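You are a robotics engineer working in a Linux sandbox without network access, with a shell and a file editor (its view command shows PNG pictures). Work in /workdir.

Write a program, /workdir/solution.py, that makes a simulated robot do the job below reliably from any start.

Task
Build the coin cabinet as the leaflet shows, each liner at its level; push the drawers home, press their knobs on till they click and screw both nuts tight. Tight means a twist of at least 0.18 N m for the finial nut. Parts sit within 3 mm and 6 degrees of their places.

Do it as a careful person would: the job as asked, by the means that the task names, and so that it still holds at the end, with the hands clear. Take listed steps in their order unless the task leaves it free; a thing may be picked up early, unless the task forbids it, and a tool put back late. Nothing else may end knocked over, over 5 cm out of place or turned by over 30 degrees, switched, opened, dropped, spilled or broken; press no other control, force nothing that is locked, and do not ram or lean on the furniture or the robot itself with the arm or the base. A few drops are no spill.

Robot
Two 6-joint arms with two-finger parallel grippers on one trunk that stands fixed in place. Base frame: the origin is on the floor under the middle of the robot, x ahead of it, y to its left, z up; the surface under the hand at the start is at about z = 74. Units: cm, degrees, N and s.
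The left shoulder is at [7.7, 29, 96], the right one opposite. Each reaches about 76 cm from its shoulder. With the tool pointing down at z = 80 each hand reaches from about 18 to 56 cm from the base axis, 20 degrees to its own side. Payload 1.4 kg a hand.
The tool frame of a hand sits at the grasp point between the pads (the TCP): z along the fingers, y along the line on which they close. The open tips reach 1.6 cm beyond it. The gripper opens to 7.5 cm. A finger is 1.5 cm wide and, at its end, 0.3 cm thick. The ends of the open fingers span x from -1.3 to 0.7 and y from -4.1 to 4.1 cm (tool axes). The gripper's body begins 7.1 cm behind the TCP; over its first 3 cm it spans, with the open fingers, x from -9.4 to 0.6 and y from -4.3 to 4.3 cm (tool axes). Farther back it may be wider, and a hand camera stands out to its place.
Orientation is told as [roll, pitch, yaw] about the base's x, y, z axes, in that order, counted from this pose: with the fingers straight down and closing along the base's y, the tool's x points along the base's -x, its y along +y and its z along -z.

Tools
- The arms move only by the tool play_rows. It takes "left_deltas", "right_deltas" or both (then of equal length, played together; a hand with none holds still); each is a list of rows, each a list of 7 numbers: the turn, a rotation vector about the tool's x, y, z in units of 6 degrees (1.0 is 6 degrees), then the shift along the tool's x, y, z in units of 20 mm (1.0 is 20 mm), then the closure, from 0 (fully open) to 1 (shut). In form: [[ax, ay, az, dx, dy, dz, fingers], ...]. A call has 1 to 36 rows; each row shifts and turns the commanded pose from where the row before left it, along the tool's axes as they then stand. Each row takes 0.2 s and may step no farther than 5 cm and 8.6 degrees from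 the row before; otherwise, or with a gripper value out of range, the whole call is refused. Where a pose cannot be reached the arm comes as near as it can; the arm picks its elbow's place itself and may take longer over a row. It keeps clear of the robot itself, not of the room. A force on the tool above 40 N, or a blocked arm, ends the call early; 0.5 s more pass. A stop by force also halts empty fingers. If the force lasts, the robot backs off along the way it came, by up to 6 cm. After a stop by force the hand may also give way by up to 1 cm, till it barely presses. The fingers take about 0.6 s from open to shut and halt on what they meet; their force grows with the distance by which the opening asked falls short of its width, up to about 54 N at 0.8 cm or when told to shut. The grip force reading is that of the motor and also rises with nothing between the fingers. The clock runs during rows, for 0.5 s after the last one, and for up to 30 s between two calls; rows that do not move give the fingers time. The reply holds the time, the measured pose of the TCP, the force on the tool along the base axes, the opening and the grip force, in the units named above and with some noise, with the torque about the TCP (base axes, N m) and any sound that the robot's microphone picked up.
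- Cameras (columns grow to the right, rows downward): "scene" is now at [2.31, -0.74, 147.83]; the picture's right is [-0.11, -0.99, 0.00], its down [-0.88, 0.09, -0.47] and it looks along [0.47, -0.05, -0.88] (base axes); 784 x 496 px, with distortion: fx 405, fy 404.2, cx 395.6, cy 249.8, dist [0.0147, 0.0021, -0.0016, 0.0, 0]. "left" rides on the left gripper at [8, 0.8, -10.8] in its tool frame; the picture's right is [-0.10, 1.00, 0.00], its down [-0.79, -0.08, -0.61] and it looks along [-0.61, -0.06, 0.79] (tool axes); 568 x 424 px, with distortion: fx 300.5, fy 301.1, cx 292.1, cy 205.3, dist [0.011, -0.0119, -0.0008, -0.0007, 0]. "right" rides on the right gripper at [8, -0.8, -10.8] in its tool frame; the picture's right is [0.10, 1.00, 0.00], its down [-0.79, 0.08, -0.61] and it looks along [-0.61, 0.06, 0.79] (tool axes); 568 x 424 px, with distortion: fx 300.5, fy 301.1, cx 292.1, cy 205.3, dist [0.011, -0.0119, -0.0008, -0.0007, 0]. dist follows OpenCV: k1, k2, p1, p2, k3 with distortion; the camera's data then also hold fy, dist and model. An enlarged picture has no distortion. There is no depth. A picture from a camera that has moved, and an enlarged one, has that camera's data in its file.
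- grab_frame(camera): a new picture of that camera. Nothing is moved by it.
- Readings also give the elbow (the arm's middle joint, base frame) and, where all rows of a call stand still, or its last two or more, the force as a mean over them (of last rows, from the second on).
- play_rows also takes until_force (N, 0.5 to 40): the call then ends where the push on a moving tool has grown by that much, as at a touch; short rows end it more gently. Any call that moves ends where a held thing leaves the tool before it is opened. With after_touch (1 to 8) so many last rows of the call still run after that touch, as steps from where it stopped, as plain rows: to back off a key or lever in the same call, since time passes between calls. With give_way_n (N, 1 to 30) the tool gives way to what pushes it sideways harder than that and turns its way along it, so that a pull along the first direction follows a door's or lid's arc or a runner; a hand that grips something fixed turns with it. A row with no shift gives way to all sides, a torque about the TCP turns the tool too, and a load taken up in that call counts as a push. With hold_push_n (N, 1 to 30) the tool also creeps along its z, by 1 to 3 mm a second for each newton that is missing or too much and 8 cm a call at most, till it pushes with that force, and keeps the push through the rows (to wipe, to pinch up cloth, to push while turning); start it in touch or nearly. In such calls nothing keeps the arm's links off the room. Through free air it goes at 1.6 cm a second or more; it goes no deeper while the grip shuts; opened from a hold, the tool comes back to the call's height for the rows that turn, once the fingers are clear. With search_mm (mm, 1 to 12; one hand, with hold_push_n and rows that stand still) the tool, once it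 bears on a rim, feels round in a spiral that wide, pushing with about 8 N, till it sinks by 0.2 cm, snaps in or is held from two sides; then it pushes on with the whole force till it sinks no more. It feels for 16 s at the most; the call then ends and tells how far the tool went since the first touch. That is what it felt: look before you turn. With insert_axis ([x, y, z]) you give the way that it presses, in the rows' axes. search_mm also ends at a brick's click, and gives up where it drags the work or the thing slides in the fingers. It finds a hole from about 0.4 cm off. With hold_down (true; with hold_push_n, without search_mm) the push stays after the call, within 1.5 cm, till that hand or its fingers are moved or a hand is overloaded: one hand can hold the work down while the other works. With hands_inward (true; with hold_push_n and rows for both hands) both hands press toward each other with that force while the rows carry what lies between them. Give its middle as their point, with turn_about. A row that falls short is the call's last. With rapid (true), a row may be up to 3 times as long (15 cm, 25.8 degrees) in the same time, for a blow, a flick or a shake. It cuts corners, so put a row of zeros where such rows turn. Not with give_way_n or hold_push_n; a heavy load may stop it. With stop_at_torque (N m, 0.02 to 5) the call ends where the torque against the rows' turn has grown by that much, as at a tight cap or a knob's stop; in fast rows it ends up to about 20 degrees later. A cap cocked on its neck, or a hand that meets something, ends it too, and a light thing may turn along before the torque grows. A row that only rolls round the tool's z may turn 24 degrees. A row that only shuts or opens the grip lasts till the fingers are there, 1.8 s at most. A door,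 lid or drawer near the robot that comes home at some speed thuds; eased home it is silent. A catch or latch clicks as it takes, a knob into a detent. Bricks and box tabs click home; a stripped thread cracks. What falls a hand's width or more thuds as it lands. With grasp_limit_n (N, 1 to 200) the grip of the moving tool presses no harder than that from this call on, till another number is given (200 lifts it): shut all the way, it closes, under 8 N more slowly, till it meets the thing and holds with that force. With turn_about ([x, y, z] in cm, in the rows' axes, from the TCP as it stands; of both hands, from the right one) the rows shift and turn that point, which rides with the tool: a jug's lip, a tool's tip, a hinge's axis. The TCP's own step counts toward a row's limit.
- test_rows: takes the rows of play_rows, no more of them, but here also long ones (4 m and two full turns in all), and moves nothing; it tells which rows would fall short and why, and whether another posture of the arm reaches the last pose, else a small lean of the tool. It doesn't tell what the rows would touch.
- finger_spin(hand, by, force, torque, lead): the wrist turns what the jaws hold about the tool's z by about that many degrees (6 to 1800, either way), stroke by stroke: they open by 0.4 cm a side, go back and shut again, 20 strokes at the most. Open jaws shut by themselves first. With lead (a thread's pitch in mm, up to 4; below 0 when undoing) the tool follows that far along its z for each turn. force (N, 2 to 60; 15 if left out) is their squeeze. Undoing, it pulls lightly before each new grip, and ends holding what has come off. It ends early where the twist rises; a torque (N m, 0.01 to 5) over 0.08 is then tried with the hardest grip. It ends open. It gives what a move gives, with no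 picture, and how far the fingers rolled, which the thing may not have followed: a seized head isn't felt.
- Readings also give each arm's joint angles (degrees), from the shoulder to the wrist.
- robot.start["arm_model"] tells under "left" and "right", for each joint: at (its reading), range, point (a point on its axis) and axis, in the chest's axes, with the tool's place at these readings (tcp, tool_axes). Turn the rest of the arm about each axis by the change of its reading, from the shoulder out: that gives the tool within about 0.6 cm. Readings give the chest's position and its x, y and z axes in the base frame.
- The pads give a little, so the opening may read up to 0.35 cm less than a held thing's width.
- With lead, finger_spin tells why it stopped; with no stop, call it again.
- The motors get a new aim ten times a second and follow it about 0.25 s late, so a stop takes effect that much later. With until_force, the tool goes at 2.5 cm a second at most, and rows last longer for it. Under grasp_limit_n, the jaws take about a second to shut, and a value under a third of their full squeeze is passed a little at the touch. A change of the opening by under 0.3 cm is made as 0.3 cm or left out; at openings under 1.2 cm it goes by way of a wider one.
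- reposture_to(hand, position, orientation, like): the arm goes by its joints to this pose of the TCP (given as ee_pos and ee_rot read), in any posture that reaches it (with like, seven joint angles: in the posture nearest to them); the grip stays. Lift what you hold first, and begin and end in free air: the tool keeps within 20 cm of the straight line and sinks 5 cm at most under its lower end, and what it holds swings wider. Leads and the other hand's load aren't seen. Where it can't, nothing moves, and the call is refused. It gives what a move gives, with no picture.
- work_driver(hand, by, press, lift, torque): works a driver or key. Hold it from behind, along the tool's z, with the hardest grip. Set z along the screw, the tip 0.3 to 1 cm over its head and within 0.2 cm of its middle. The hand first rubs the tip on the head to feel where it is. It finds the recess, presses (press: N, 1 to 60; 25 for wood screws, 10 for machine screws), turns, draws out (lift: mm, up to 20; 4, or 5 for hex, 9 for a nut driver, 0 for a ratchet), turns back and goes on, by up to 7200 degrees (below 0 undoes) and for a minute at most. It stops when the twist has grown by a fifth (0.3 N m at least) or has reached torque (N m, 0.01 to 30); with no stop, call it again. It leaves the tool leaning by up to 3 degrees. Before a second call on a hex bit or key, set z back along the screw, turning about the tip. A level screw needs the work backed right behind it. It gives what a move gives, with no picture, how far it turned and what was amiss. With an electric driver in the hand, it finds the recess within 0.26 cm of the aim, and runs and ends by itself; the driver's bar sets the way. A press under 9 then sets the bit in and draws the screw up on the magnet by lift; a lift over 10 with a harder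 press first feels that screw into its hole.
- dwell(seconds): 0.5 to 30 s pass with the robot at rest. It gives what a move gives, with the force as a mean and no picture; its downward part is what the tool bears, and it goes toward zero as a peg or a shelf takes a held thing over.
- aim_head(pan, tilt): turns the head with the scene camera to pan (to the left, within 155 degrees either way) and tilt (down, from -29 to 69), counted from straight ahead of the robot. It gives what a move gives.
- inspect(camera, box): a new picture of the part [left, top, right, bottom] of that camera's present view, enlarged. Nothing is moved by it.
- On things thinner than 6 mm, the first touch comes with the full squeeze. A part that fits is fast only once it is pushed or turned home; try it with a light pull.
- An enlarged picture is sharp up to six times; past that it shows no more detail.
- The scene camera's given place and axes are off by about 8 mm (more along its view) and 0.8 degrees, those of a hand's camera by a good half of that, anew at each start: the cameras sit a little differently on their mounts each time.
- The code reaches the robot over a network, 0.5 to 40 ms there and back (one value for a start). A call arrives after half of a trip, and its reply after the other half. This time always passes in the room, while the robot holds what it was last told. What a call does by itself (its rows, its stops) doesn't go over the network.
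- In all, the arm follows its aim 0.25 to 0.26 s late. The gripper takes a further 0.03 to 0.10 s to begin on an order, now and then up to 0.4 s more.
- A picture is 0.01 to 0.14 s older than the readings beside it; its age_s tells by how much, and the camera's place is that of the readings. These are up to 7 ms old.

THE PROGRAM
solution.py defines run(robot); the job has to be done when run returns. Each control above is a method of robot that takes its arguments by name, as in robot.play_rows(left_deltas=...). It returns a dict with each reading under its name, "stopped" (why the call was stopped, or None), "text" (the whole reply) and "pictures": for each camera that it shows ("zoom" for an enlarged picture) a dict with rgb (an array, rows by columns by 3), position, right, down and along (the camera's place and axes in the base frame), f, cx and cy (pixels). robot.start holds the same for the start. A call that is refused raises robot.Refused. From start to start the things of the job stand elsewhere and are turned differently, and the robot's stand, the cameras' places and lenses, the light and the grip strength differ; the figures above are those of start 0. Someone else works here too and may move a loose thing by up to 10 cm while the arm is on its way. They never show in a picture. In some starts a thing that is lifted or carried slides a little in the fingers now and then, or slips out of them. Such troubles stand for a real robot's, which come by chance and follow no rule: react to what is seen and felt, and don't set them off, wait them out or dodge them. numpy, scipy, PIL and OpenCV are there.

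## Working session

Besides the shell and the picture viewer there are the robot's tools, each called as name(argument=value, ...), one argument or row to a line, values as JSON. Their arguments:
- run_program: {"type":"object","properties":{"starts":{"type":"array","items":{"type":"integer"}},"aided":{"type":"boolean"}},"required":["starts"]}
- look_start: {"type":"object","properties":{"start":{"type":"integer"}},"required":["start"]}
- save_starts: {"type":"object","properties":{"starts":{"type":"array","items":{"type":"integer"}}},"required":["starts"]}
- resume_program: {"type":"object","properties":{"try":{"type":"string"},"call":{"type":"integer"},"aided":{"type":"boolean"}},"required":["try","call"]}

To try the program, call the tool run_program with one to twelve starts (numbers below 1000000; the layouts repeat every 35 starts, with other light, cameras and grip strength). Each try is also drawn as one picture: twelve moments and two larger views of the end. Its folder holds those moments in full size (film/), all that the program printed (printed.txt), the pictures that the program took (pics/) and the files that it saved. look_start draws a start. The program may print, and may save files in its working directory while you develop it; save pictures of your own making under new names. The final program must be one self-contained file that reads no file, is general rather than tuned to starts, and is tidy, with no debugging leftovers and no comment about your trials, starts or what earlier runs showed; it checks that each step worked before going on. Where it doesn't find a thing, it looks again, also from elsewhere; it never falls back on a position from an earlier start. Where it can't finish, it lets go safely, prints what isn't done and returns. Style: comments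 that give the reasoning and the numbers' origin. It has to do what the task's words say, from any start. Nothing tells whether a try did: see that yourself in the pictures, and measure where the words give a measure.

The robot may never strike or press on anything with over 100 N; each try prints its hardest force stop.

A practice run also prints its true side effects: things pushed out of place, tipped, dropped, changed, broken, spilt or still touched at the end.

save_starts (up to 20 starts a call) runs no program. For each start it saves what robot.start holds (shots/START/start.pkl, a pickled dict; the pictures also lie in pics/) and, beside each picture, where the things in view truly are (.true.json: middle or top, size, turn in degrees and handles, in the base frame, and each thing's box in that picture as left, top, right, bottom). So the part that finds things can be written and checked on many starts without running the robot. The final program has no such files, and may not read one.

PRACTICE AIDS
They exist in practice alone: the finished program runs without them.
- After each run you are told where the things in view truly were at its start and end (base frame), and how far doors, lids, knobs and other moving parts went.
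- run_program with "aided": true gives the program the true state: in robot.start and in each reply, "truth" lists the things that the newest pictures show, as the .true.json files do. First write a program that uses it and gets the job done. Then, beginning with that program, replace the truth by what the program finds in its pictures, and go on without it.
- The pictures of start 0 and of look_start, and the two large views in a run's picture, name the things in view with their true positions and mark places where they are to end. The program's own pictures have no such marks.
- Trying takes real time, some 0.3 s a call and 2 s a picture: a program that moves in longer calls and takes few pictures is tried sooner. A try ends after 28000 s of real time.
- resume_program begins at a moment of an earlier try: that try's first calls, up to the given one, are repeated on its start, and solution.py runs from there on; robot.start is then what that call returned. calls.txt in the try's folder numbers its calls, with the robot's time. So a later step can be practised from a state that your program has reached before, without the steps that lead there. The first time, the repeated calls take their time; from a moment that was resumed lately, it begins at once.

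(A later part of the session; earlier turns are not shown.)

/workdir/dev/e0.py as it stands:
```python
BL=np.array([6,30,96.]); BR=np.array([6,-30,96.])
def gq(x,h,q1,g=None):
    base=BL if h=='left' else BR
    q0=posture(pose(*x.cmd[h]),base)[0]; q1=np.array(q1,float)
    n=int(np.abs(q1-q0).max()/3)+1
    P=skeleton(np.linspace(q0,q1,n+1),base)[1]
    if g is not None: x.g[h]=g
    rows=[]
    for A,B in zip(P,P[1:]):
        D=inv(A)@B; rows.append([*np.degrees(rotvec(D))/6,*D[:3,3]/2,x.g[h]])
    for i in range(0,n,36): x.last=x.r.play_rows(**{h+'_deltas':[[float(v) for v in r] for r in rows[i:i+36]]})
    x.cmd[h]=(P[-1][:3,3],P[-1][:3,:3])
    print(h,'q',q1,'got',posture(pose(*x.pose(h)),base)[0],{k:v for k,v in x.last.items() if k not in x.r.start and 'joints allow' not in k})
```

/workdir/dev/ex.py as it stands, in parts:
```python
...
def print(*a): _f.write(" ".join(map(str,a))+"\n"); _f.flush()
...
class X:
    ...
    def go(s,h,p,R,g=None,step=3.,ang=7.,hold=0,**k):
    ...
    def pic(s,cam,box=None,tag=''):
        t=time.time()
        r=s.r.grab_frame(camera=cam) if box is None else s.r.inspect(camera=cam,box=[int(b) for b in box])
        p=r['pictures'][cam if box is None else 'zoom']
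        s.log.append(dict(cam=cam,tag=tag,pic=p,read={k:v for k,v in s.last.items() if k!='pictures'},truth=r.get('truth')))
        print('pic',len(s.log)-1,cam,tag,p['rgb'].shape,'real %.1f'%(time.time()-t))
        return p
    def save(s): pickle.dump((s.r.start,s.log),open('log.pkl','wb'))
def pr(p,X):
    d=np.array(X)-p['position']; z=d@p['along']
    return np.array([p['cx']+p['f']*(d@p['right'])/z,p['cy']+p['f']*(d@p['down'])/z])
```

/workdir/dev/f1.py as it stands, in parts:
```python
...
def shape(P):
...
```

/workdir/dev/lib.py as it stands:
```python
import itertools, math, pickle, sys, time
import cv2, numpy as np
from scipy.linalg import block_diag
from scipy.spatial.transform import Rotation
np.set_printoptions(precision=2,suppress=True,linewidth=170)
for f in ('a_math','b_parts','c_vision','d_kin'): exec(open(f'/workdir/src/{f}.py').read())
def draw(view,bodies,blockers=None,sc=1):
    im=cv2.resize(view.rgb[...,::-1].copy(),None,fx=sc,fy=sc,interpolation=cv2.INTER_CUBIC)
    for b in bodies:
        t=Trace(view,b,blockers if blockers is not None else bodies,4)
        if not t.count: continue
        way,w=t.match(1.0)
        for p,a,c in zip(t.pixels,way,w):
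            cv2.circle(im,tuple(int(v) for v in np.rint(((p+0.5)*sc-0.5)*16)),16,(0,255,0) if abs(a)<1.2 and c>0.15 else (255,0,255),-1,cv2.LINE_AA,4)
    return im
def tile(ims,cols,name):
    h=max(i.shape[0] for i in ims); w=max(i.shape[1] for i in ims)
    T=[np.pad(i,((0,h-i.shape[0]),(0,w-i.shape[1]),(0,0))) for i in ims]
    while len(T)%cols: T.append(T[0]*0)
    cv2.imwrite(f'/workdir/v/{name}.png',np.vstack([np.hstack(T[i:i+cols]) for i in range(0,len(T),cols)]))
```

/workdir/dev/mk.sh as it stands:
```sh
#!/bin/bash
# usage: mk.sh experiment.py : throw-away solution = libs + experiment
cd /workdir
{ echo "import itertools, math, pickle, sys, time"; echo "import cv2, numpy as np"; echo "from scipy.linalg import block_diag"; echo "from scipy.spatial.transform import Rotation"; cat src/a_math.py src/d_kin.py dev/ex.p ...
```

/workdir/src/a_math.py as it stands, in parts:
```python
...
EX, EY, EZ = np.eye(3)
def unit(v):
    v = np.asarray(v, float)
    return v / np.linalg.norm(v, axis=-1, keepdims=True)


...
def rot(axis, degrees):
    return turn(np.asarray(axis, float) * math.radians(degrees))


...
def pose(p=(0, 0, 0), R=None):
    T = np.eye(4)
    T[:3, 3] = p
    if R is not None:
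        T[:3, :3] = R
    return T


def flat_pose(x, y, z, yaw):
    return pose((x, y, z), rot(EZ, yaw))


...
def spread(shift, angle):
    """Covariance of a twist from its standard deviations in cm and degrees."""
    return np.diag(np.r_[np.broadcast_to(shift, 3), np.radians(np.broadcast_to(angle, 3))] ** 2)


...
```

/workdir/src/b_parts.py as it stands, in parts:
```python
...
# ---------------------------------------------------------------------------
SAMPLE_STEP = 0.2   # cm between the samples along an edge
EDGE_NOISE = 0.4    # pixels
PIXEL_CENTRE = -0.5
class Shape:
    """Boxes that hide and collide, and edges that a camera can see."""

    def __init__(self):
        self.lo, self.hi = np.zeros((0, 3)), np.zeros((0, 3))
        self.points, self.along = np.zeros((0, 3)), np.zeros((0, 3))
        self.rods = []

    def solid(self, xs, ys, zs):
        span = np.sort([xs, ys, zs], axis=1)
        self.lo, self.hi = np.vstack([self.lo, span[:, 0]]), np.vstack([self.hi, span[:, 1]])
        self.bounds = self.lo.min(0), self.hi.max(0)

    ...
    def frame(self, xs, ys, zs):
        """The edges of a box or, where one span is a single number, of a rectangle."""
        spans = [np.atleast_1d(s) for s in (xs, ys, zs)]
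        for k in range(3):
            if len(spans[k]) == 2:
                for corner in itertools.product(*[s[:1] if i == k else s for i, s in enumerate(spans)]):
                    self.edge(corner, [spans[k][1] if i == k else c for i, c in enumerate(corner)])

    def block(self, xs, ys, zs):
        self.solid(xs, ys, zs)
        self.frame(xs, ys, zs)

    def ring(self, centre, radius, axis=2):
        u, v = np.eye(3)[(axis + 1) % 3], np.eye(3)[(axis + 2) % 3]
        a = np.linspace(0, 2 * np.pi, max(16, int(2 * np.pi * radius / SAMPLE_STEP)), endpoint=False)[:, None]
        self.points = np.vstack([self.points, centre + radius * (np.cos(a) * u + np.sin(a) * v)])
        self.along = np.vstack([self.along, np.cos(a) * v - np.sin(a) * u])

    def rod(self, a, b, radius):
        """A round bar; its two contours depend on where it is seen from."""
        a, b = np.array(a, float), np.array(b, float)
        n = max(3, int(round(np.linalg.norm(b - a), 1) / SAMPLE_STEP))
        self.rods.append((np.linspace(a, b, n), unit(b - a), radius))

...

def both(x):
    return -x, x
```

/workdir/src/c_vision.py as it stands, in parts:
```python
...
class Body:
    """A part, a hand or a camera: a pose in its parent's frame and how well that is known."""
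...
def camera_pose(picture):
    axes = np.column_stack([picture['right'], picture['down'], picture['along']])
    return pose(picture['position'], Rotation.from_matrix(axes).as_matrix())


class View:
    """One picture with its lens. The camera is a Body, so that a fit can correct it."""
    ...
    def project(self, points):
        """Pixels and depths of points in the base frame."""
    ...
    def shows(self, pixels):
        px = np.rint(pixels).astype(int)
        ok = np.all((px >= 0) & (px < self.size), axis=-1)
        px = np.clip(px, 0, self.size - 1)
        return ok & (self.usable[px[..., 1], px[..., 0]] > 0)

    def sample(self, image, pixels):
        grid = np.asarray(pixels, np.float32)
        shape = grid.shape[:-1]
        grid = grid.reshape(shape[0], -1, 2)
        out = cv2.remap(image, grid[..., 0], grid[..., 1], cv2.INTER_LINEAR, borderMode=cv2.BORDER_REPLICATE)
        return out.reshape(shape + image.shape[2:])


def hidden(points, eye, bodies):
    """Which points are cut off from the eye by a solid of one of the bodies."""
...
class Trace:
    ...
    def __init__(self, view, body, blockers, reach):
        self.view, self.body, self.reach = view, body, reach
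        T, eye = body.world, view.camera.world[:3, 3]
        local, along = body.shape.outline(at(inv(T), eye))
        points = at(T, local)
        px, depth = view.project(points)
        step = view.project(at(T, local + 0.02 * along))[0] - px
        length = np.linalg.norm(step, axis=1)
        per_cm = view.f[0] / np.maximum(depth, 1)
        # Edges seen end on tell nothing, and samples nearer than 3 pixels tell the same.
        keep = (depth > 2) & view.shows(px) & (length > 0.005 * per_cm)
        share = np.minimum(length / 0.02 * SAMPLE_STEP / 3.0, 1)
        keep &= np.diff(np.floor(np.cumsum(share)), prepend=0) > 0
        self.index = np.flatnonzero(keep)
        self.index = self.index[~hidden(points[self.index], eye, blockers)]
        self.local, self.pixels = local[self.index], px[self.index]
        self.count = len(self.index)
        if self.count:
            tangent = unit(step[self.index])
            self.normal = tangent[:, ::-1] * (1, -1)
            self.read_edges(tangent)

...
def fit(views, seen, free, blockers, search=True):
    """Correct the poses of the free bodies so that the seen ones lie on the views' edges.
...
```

```bash
cd /workdir && cat > dev/t1.py <<'E'
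exec(open('/workdir/dev/lib.py').read())
import json,glob
ims=[]
for i in (1,2,3,5,7,10):
    st,L=pickle.load(open(f'runs/007_start{i}/log.pkl','rb'))
    p=L[0]['pic']; rgb=cv2.imdecode(p['rgb'],1); p['rgb']=rgb
    v=View(p,Body('c',T=camera_pose(p)))
    g=np.stack(np.meshgrid(np.arange(80,10,-.14),np.arange(62,-62,-.14),indexing='ij'),-1); P=np.concatenate([g,np.full(g.shape[:2]+(1,),75.5)],-1)
    out=v.sample(v.rgb,v.project(P)[0])
    for e in L[1:]:
        e['pic']['rgb']=cv2.imdecode(e['pic']['rgb'],1); w=View(e['pic'],v.camera); px=w.project(P)[0]; m=w.shows(px); out[m]=w.sample(w.rgb,px)[m]
    ims.append(out[...,::-1])
tile(ims,2,'a')
E
python dev/t1.py
```

```text
(no output)
```

View /workdir/v/a.png

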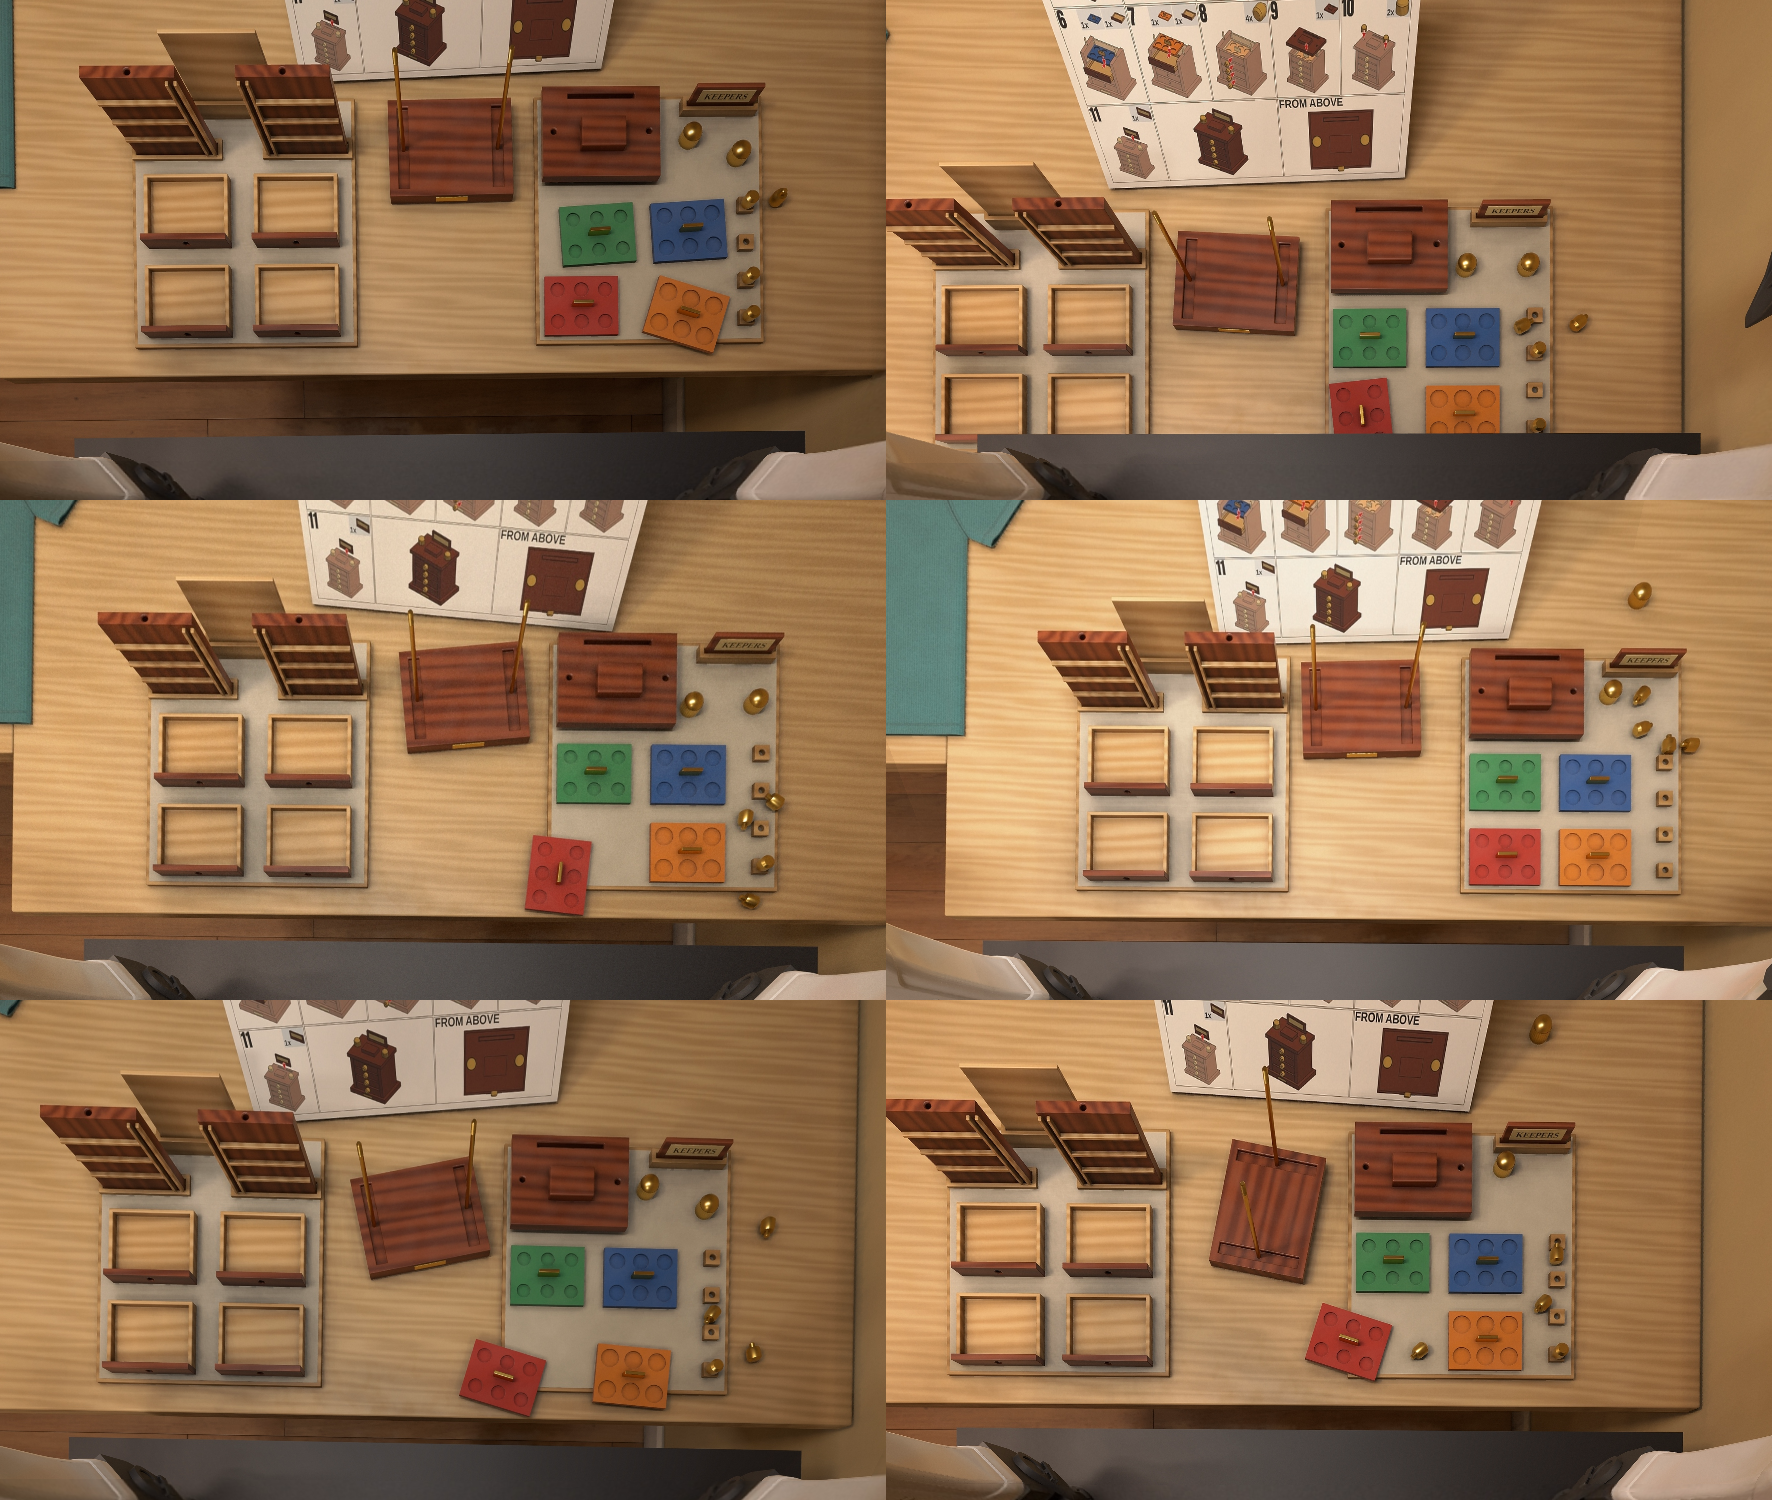

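```bash
cd /workdir && cat > dev/t1.py <<'E'
exec(open('/workdir/dev/lib.py').read())
import json,glob
R={}
for i in range(35):
    s=pickle.load(open(f'shots/{i}/start.pkl','rb')); p=s['pictures']['scene']; v=View(p,Body('c',T=camera_pose(p)))
    th=json.load(open(glob.glob(f'shots/{i}/pics/*scene.true.json')[0]))['things']
    f=lambda c:(lambda l:np.stack([l[...,0]-l[...,1],l[...,2]-l[...,1],l[...,1]],-1))(np.log(c+4.0))
    g=np.stack(np.meshgrid(np.arange(25,70,.5),np.arange(-50,50,.5)),-1).reshape(-1,2); c=f(v.sample(v.rgb,v.project(np.c_[g,np.full(len(g),74)])[0][:,None])[:,0])
    c=c[(c[:,0]>0.15)&(c[:,0]<0.55)&(c[:,1]<-0.25)&(c[:,2]>4.4)]; ref=np.median(c,0); R.setdefault('ref',[]).append(ref)
    for t in th:
        n=t['name']; P=np.array(t['centre']); P[2]=t['foot_top_z'][1] if n!='cabinet plinth' else 75.7
        if 'liner' in n: P[2]=75.3
        if n=='coin drawer': P[2]=75.1
        if n in('cabinet side','cabinet back','name board','drawer knob'): continue
        pts=P+np.c_[np.random.uniform(-2.5,2.5,(60,2)),np.zeros(60)]
        c=np.median(f(v.sample(v.rgb,v.project(pts)[0][:,None])[:,0]),0)-ref
        if c[2]>-1.3: R.setdefault(n,[]).append(c)
        if n=='cabinet top':
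            pts=P*[1,1,0]+[-2,-12,74.8]+np.c_[np.random.uniform(-2.5,2.5,(60,2)),np.zeros(60)]; R.setdefault('tray',[]).append(np.median(f(v.sample(v.rgb,v.project(pts)[0][:,None])[:,0]),0)-ref)
for n,c in R.items(): print(n,len(c),np.percentile(c,[15,50,85],axis=0).T.round(2).tolist())
E
python dev/t1.py
```

```text
ref 35 [[0.25, 0.27, 0.29], [-0.43, -0.4, -0.38], [4.8, 4.9, 5.0]]
cabinet plinth 35 [[0.34, 0.36, 0.4], [-0.02, 0.02, 0.06], [-0.78, -0.69, -0.62]]
coin drawer 139 [[-0.04, 0.0, 0.03], [-0.04, -0.0, 0.04], [0.04, 0.22, 0.32]]
dime liner 35 [[-0.79, -0.76, -0.73], [-0.09, -0.05, -0.04], [-0.48, -0.27, -0.18]]
cent liner 34 [[0.71, 0.73, 0.75], [0.17, 0.19, 0.21], [-1.02, -0.9, -0.81]]
nickel liner 35 [[-0.57, -0.53, -0.49], [0.71, 0.75, 0.79], [-0.86, -0.57, -0.52]]
quarter liner 35 [[0.33, 0.34, 0.37], [-0.52, -0.47, -0.45], [-0.47, -0.38, -0.31]]
cabinet top 35 [[0.03, 0.39, 0.41], [-0.07, -0.04, 0.22], [-0.89, -0.79, -0.73]]
tray 35 [[-0.14, -0.13, -0.08], [0.16, 0.2, 0.23], [-0.37, 0.01, 0.1]]
```

```bash
cd /workdir && cat dev/e0.py > dev/e3.py && cat >> dev/e3.py <<'E'
def run(robot):
    x=X(robot); h='right'
    gq(x,'left',[10,-30,95,80,0,0])
    def shot(P,r=3.2):
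        p=robot.grab_frame(camera=h)['pictures'][h]; c=pr(p,P); s=r*p['f']/((np.array(P)-p['position'])@p['along'])
        x.pic(h,tag='full'); x.pic(h,np.clip([c[0]-s*1.34,c[1]-s,c[0]+s*1.34,c[1]+s],0,[567,423,567,423]),tag='zoom')
    K=np.array([35.4,-24.7,75.7]); N=np.array([49.3,-34.2,76]); S=np.array([34.7,-42.7,76.2])
    x.go(h,[32,-35,92],[0,0,0])
    for P,rp,d in ((K,[0,0,0],[1,0,5]),(K,[0,-25,-26],[1,0,4.5]),(K,[0,10,60],[1,1,5]),(N,[0,-5,0],[1,0,5]),(N,[0,-35,0],[-1,0,4]),(S,[0,-35,0],[-1,0,4]),(S,[0,0,-20],[1,0,5])):
        x.go(h,P+d+[0,0,4],rp); x.go(h,P+d,rp); shot(P-[0.5,0.5,-1]); x.go(h,P+d+[0,0,4],rp)
    x.save()
E
dev/mk.sh dev/e3.py
```

```text
(no output)
```

run_program(
  starts=[0],
)

```text
start 0: the program ran to its end; ended at 32 s after 44 calls; force stops 0; side effects: none; picture: runs/010_start0/film.png
truly, at the start (base frame, cm): cabinet plinth middle [51.1, -2.7, 82.0], turned -92.0 degrees; cabinet side middle [52.9, 35.8, 80.8], turned 179.0 degrees; cabinet side middle [52.6, 17.8, 80.8], turned 179.0 degrees; cabinet back middle [58.2, 26.8, 80.5], turned -91.0 degrees; coin drawer middle [31.9, 34.6, 75.9], turned -91.0 degrees; dime liner middle [42.1, -19.7, 75.7], turned -90.0 degrees; coin drawer middle [31.7, 19.6, 75.9], turned -91.0 degrees; cent liner middle [28.6, -13.6, 75.7], turned -116.0 degrees; coin drawer middle [44.3, 34.5, 75.9], turned -91.0 degrees; nickel liner middle [42.1, -32.7, 75.7], turned -90.0 degrees; coin drawer middle [44.1, 19.5, 75.9], turned -91.0 degrees; quarter liner middle [31.3, -32.7, 75.7], turned -90.0 degrees; cabinet top middle [54.3, -22.3, 76.8], turned -90.0 degrees; name board middle [58.7, -39.0, 76.8], turned -90.0 degrees; drawer knob middle [30.6,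 -45.1, 75.7], turned -134.0 degrees; drawer knob middle [34.7, -42.7, 76.1], turned -90.0 degrees
truly, at the end (base frame, cm): cabinet plinth middle [51.1, -2.7, 82.0], turned -92.0 degrees; cabinet side middle [52.9, 35.8, 80.8], turned 179.0 degrees; cabinet side middle [52.6, 17.8, 80.8], turned 179.0 degrees; cabinet back middle [58.2, 26.8, 80.5], turned -91.0 degrees; coin drawer middle [31.9, 34.6, 75.9], turned -91.0 degrees; dime liner middle [42.1, -19.7, 75.7], turned -90.0 degrees; coin drawer middle [31.7, 19.6, 75.9], turned -91.0 degrees; cent liner middle [28.6, -13.6, 75.7], turned -116.0 degrees; coin drawer middle [44.3, 34.5, 75.9], turned -91.0 degrees; nickel liner middle [42.1, -32.7, 75.7], turned -90.0 degrees; coin drawer middle [44.1, 19.5, 75.9], turned -91.0 degrees; quarter liner middle [31.3, -32.7, 75.7], turned -90.0 degrees; cabinet top middle [54.3, -22.3, 76.8], turned -90.0 degrees; name board middle [58.7, -39.0, 76.8], turned -90.0 degrees; drawer knob middle [30.6, -45.1, 75.7], turned -134.0 degrees; drawer knob middle [34.7, -42.7, 76.1], turned -90.0 degrees
```

```bash
cd /workdir && cat > dev/t1.py <<'E'
exec(open('/workdir/dev/lib.py').read())
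st,L=pickle.load(open('runs/010_start0/log.pkl','rb'))
tile([e['pic']['rgb'][...,::-1] for e in L if e['tag']=='zoom'],3,'a')
E
python dev/t1.py
```

```text
(no output)
```

View /workdir/v/a.png

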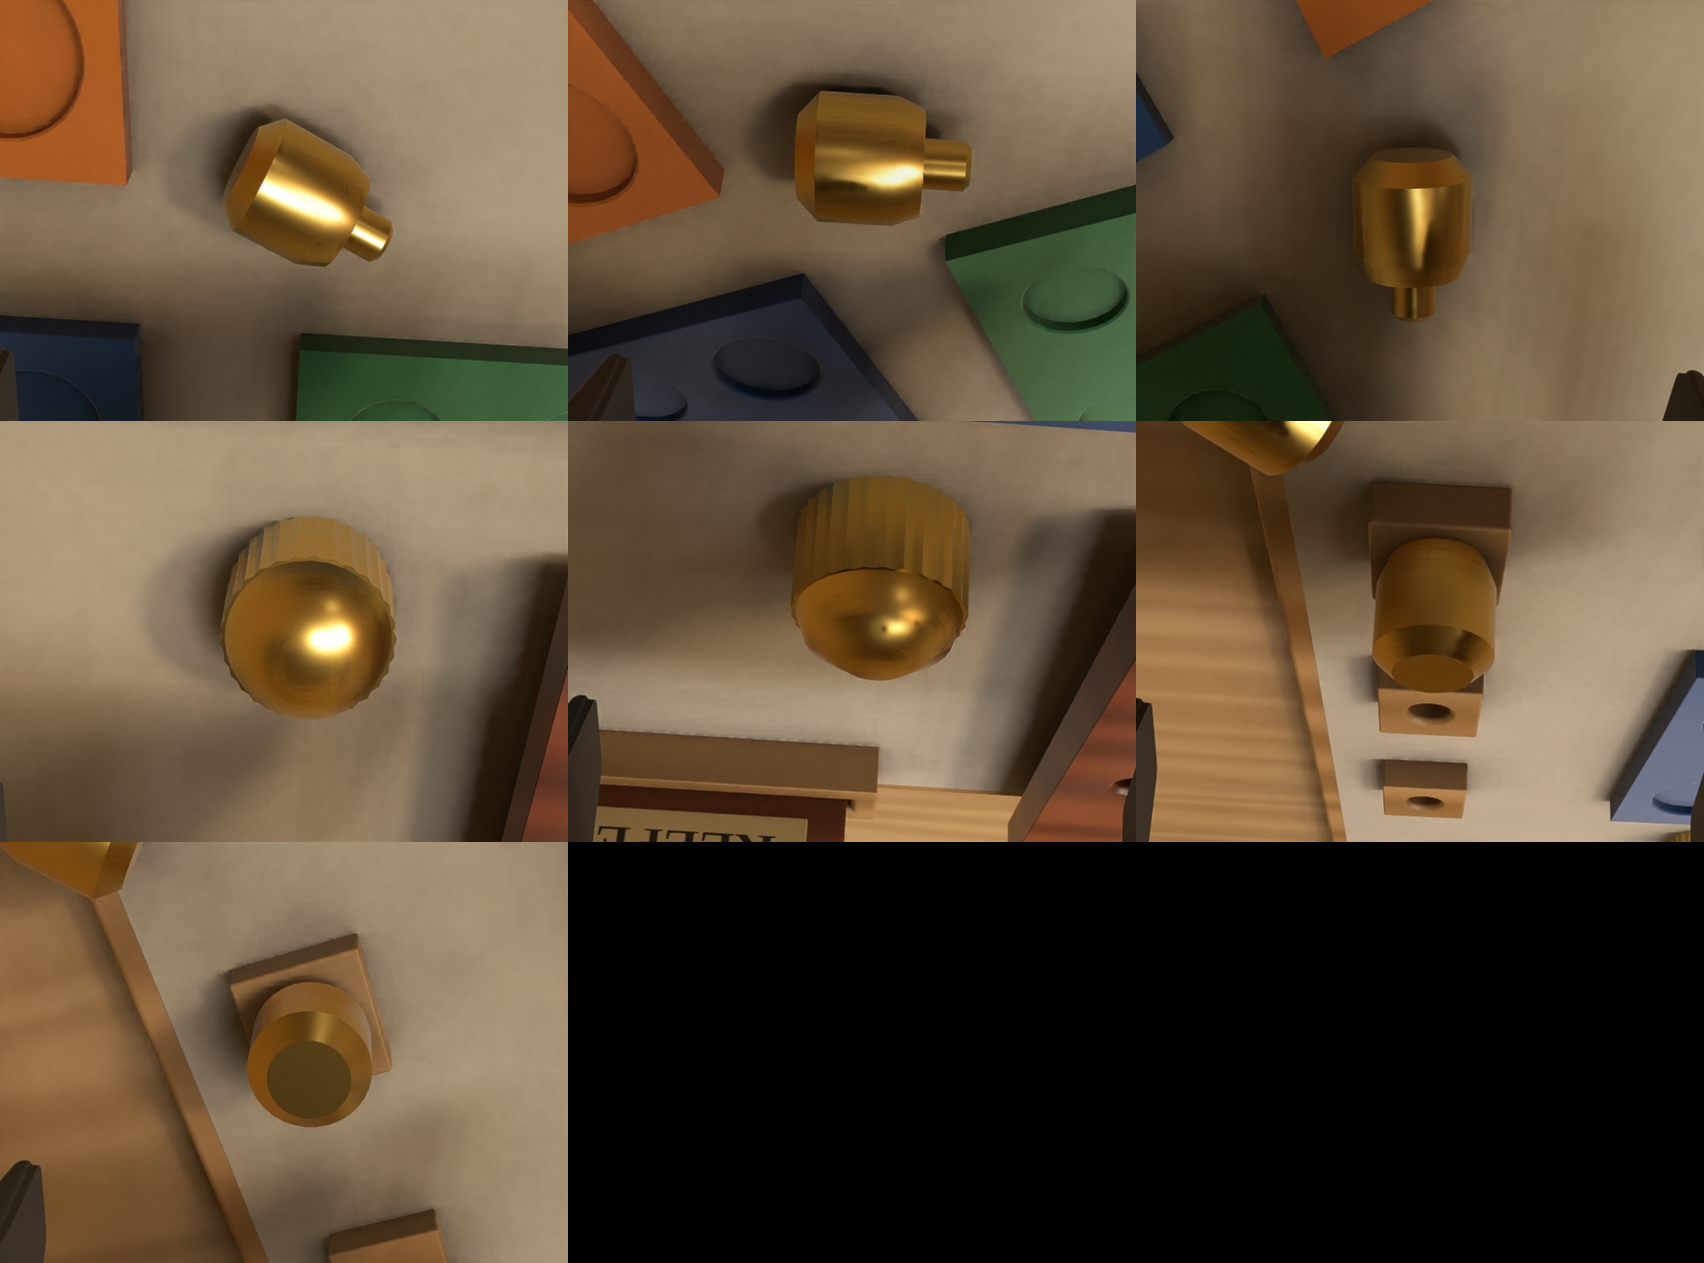

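```bash
cd /workdir && python - <<'E'
s=open('src/b_parts.py').read()
s=s[:s.index('def both')]
s+='''class Turned(Shape):
    """A round part, from its profile of (z, radius) points; only its contour is trusted, as brass glints."""

    def __init__(self, profile, boxes):
        super().__init__()
        self.profile = np.array(profile, float)
        for radius, zs in boxes:
            self.solid(both(radius), both(radius), zs)

    def outline(self, eye):
        z, r = self.profile.T
        dz, dr = np.diff(z), np.diff(r)
        # A band of the profile faces the eye within this angle of the eye's bearing.
        limit = (r[:-1] * dz + dr * (eye[2] - z[:-1])) / np.maximum(math.hypot(*eye[:2]) * dz, 1e-9)
        half = np.arccos(np.clip(limit, -1, 1))
        corners = np.array([(k, half[i]) for i in range(len(dz)) for k in (i, i + 1)])
        path = np.c_[z[corners[:, 0].astype(int)], r[corners[:, 0].astype(int)], corners[:, 1]]
        samples = []
        for a, b in zip(path, path[1:]):
            if a[2] == b[2] and a[2] in (0, np.pi):
                continue
            n = max(1, round(math.hypot(*(b - a)[:2], a[1] * (b[2] - a[2])) / 0.06))
            samples += [(a + (b - a) * (i + 0.5) / n, b - a) for i in range(n) if np.abs(b - a).max() > 1e-6]
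        (height, radius, angle), (up, out, around) = np.array(samples).transpose(1, 2, 0)
        points, along = [], []
        for hand in (-1, 1):
            bearing = math.atan2(eye[1], eye[0]) + hand * angle
            radial = np.c_[np.cos(bearing), np.sin(bearing), 0 * bearing]
            points.append(radius[:, None] * radial + height[:, None] * EZ)
            along.append(out[:, None] * radial + (hand * around * radius)[:, None] * np.cross(EZ, radial) + up[:, None] * EZ)
        points, along = np.vstack(points), unit(np.vstack(along) + 1e-9)
        ray = points[:, None] + np.linspace(0.1, 3, 20)[:, None] * unit(eye - points)[:, None]
        inside = np.hypot(ray[..., 0], ray[..., 1]) < np.interp(ray[..., 2], z, r, 0, 0) - 0.02
        shown = ~inside.any(1)
        return points[shown], along[shown]


def both(x):
    return -x, x


# The kit, measured in the cameras' pictures. Each part's frame lies under its middle, with x
# toward the cabinet's back and y to the left as it is built in; the plinth's frame is the cabinet's.
TABLE_Z, TRAY_HEIGHT = 74.0, 0.8
PLINTH_HEIGHT, ROD_Y, ROD_TIP = 1.68, 6.5, 15.9
SIDE_FOOT, SIDE_HEIGHT, RAIL_TOPS = 1.2, 12.0, (3.33, 6.14, 8.95)
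TOP_FOOT, TOP_THICKNESS = SIDE_FOOT + SIDE_HEIGHT, 1.17
DRAWER_FRONT, DRAWER_LEVELS = -5.46, (PLINTH_HEIGHT,) + tuple(SIDE_FOOT + z for z in RAIL_TOPS)
KNOB_HOLE, PIN_LENGTH = 1.32, 0.7
WELL_RADII = {'green': 0.95, 'red': 1.01, 'blue': 1.12, 'orange': 1.28}


def plinth_shape():
    s = Shape()
    s.block(both(6.6), both(8.5), (0, PLINTH_HEIGHT))
    s.frame(-6.68, both(2.22), (0.27, 1.45))
    for k in both(1):
        s.frame(both(5.59), (k * 5.76, k * 7.3), PLINTH_HEIGHT)
        s.rod((0, k * ROD_Y, PLINTH_HEIGHT + 0.3), (0, k * ROD_Y, ROD_TIP - 0.4), 0.24)
        s.solid(both(0.25), (k * ROD_Y - 0.25, k * ROD_Y + 0.25), (PLINTH_HEIGHT, ROD_TIP))
    return s


def side_shape(inward):
    s = Shape()
    s.block(both(5.5), both(0.66), (0, SIDE_HEIGHT))
    s.ring((0, 0, SIDE_HEIGHT), 0.35)
    proud = (inward * 0.66, inward * 1.22)
    for z in RAIL_TOPS:
        s.block((-5.42, 4.12), proud, (z - 0.3, z))
    for strip in ((4.12, 4.5), (5.12, 5.49)):
        s.block(strip, proud, (0.53, SIDE_HEIGHT - 0.53))
    return s


def back_shape():
    s = Shape()
    s.block(both(0.25), both(5.75), (0, 11.5))
    return s


def drawer_shape():
    """Its frame lies under the middle of the front face."""
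    s = Shape()
    s.block((0, 0.79), both(5.74), (0, 2.3))
    s.ring((0, 0, KNOB_HOLE), 0.34, 0)
    s.frame((0.79, 9.57), both(5.73), (0, 1.2))
    s.frame((0.79, 9.09), both(5.22), (0.36, 1.2))
    s.solid((0.79, 9.57), both(5.73), (0, 0.36))
    s.solid((9.09, 9.57), both(5.73), (0, 1.2))
    for k in both(1):
        s.solid((0.79, 9.57), (k * 5.22, k * 5.73), (0, 1.2))
    return s


def liner_shape(well):
    s = Shape()
    s.block(both(4.05), both(5.1), (0, 0.55))
    s.block(both(0.21), both(1.35), (0.55, 1.8))
    for x, y in itertools.product(both(2.2), (-3.3, 0, 3.3)):
        s.ring((x, y, 0.55), well)
    return s


def top_shape():
    s = Shape()
    s.block(both(6.1), both(8.0), (0, TOP_THICKNESS))
    s.block((-2.76, 1.1), both(2.96), (TOP_THICKNESS, 2.4))
    s.frame((4.48, 5.08), both(4.54), TOP_THICKNESS)
    for y in both(ROD_Y):
        s.ring((0, y, TOP_THICKNESS), 0.35)
    return s


def board_shape():
    s = Shape()
    s.block(both(0.3), both(4.5), (0, 4.0))
    s.frame(-0.31, both(3.65), (1.69, 3.6))
    return s


def tray_shape(half_width, holders):
    s = Shape()
    s.block(both(17.24), both(half_width), (0, TRAY_HEIGHT))
    s.frame(both(16.77), both(half_width - 0.47), TRAY_HEIGHT)
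    for xs, ys, height in holders:
        s.block(xs, ys, (TRAY_HEIGHT, TRAY_HEIGHT + height))
    return s


def slab(xs, ys, zs):
    s = Shape()
    s.solid(xs, ys, zs)
    return s


KNOB_HOLDERS = [(-14.0 + 5.2 * i, -13.22) for i in range(4)]
SHAPES = {
    'plinth': plinth_shape(), 'left side': side_shape(-1), 'right side': side_shape(1), 'back': back_shape(),
    'drawer': drawer_shape(), 'top': top_shape(), 'board': board_shape(),
    **{colour: liner_shape(well) for colour, well in WELL_RADII.items()},
    # A knob's frame lies where its pin leaves it, with z away from the pin.
    'knob': Turned([(-0.7, 0), (-0.7, 0.29), (-0.63, 0.35), (0, 0.35), (0, 0.7), (0.4, 0.9), (1.5, 0.9), (1.8, 0.6), (1.8, 0)],
                   [(0.3, (-0.7, 0)), (0.8, (0, 1.8))]),
    'nut': Turned([(0, 0), (0, 1.3), (1.6, 1.3), (1.6, 1.25), (2.0, 1.12), (2.35, 0.85), (2.6, 0.45), (2.68, 0)],
                  [(1.15, (0, 2.0)), (0.7, (2.0, 2.65))]),
    'left tray': tray_shape(15.5, [((8.55, 11.45), (2.85, 15.15), 0.3), ((8.55, 11.45), (-15.15, -2.85), 0.3),
                                   ((14.38, 16.02), both(6.49), 2.3)]),
    'right tray': tray_shape(15.97, [((14.3, 16.2), (-14.73, -4.35), 1.1)]
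                             + [((x - 1.02, x + 1.02), (y - 1.02, y + 1.02), 0.68) for x, y in KNOB_HOLDERS]),
}
'''
open('src/b_parts.py','w').write(s)
s=open('src/c_vision.py').read()
s=s.replace("""        self.index = self.index[~hidden(points[self.index], eye, blockers)]""","""        blockers = [b for b in blockers if b is not body or not isinstance(b.shape, Turned)]
        self.index = self.index[~hidden(points[self.index], eye, blockers)]""")
s=s.replace("""        share = np.minimum(length / 0.02 * SAMPLE_STEP / 3.0, 1)""","""        share = np.minimum(length / 0.02 * body.shape.step / 3.0, 1)""")
open('src/c_vision.py','w').write(s)
s=open('src/b_parts.py').read()
s=s.replace("SAMPLE_STEP = 0.2   # cm between the samples along an edge\n","").replace('''can see."""

    def __init__''','''can see."""
    step = 0.2   # cm between the samples along an edge

    def __init__''').replace('''glints."""
''','''glints."""
    step = 0.06
''').replace("SAMPLE_STEP","self.step").replace("/ 0.06))","/ self.step))")
open('src/b_parts.py','w').write(s)
E
cat > dev/t1.py <<'E'
exec(open('/workdir/dev/lib.py').read())
st,L=pickle.load(open('runs/010_start0/log.pkl','rb'))
B0,_,_=pickle.load(open('v/state.pkl','rb'))
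B=[Body(n,SHAPES[n],flat_pose(*p),spread((.02,.02,.002),.05)) for n,p in (('green',(42.11,-19.72,74.8,0)),('blue',(42.11,-32.73,74.8,0)),('orange',(31.3,-32.73,74.8,0)),('red',(28.6,-13.62,74.8,-26.39)),('top',(54.31,-22.31,75.6,0)),('board',(58.67,-39.02,74.8,0.2)),('right tray',(43.48,-29.51,74,0)))]
nut=Body('nut',SHAPES['nut'],flat_pose(49.3,-34.2,74.8,0),spread((.5,.5,.002),.01))
ims=[];VN=[]
for i in range(0,14,2):
    c=Body('c',T=camera_pose(L[i]['pic']),cov=spread(.7,2)); v=View(L[i]['pic'],c); v.usable[cv2.dilate((v.rgb.max(2)<70).astype(np.uint8),np.ones((7,7)))>0]=0; z=View(L[i+1]['pic'],c)
    fit([v],B,[c],B); c.cov=spread(.2,.5); r=fit([v,z],B,[c],B)
    if i<6:
        k=Body('k',SHAPES['knob'],pose((35.4,-24.7,75.7),rot(EZ,64)@rot(EY,-90))@pose((0,0,-.55)),spread((.3,.3,.02),(3,3,8)))
    elif i<10: k=nut; VN.append(z)
    else: k=Body('k',SHAPES['knob'],flat_pose(34.7,-42.7,75.5,0),spread((.2,.2,.02),.3))
    print(fit([z],[k],[k],[k])[k],k.T[:3,3],k.T[:3,2]); ims.append(draw(z,[k]))
nut.cov=spread((.2,.2,.002),.01); fit(VN,[nut],[nut],[nut]); ims+=[draw(z,[nut]) for z in VN]; print(nut.T[:3,3])
tile(ims,3,'a')
E
python dev/t1.py
```

```text
(np.float64(0.910958904109589), 133) [ 35.6  -24.26  75.67] [-0.45 -0.89  0.02]
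(np.float64(0.9054054054054054), 134) [ 35.56 -24.25  75.69] [-0.44 -0.9   0.  ]
(np.float64(0.881578947368421), 134) [ 35.59 -24.26  75.7 ] [-0.44 -0.9   0.05]
(np.float64(0.6318407960199005), 127) [ 49.24 -34.13  74.8 ] [-0. -0.  1.]
(np.float64(0.5885167464114832), 123) [ 49.28 -34.13  74.8 ] [ 0. -0.  1.]
(np.float64(0.6981132075471698), 111) [ 34.6  -42.73  75.54] [0. 0. 1.]
(np.float64(0.956140350877193), 109) [ 34.69 -42.74  75.47] [-0.  0.  1.]
[ 49.26 -34.13  74.8 ]
```

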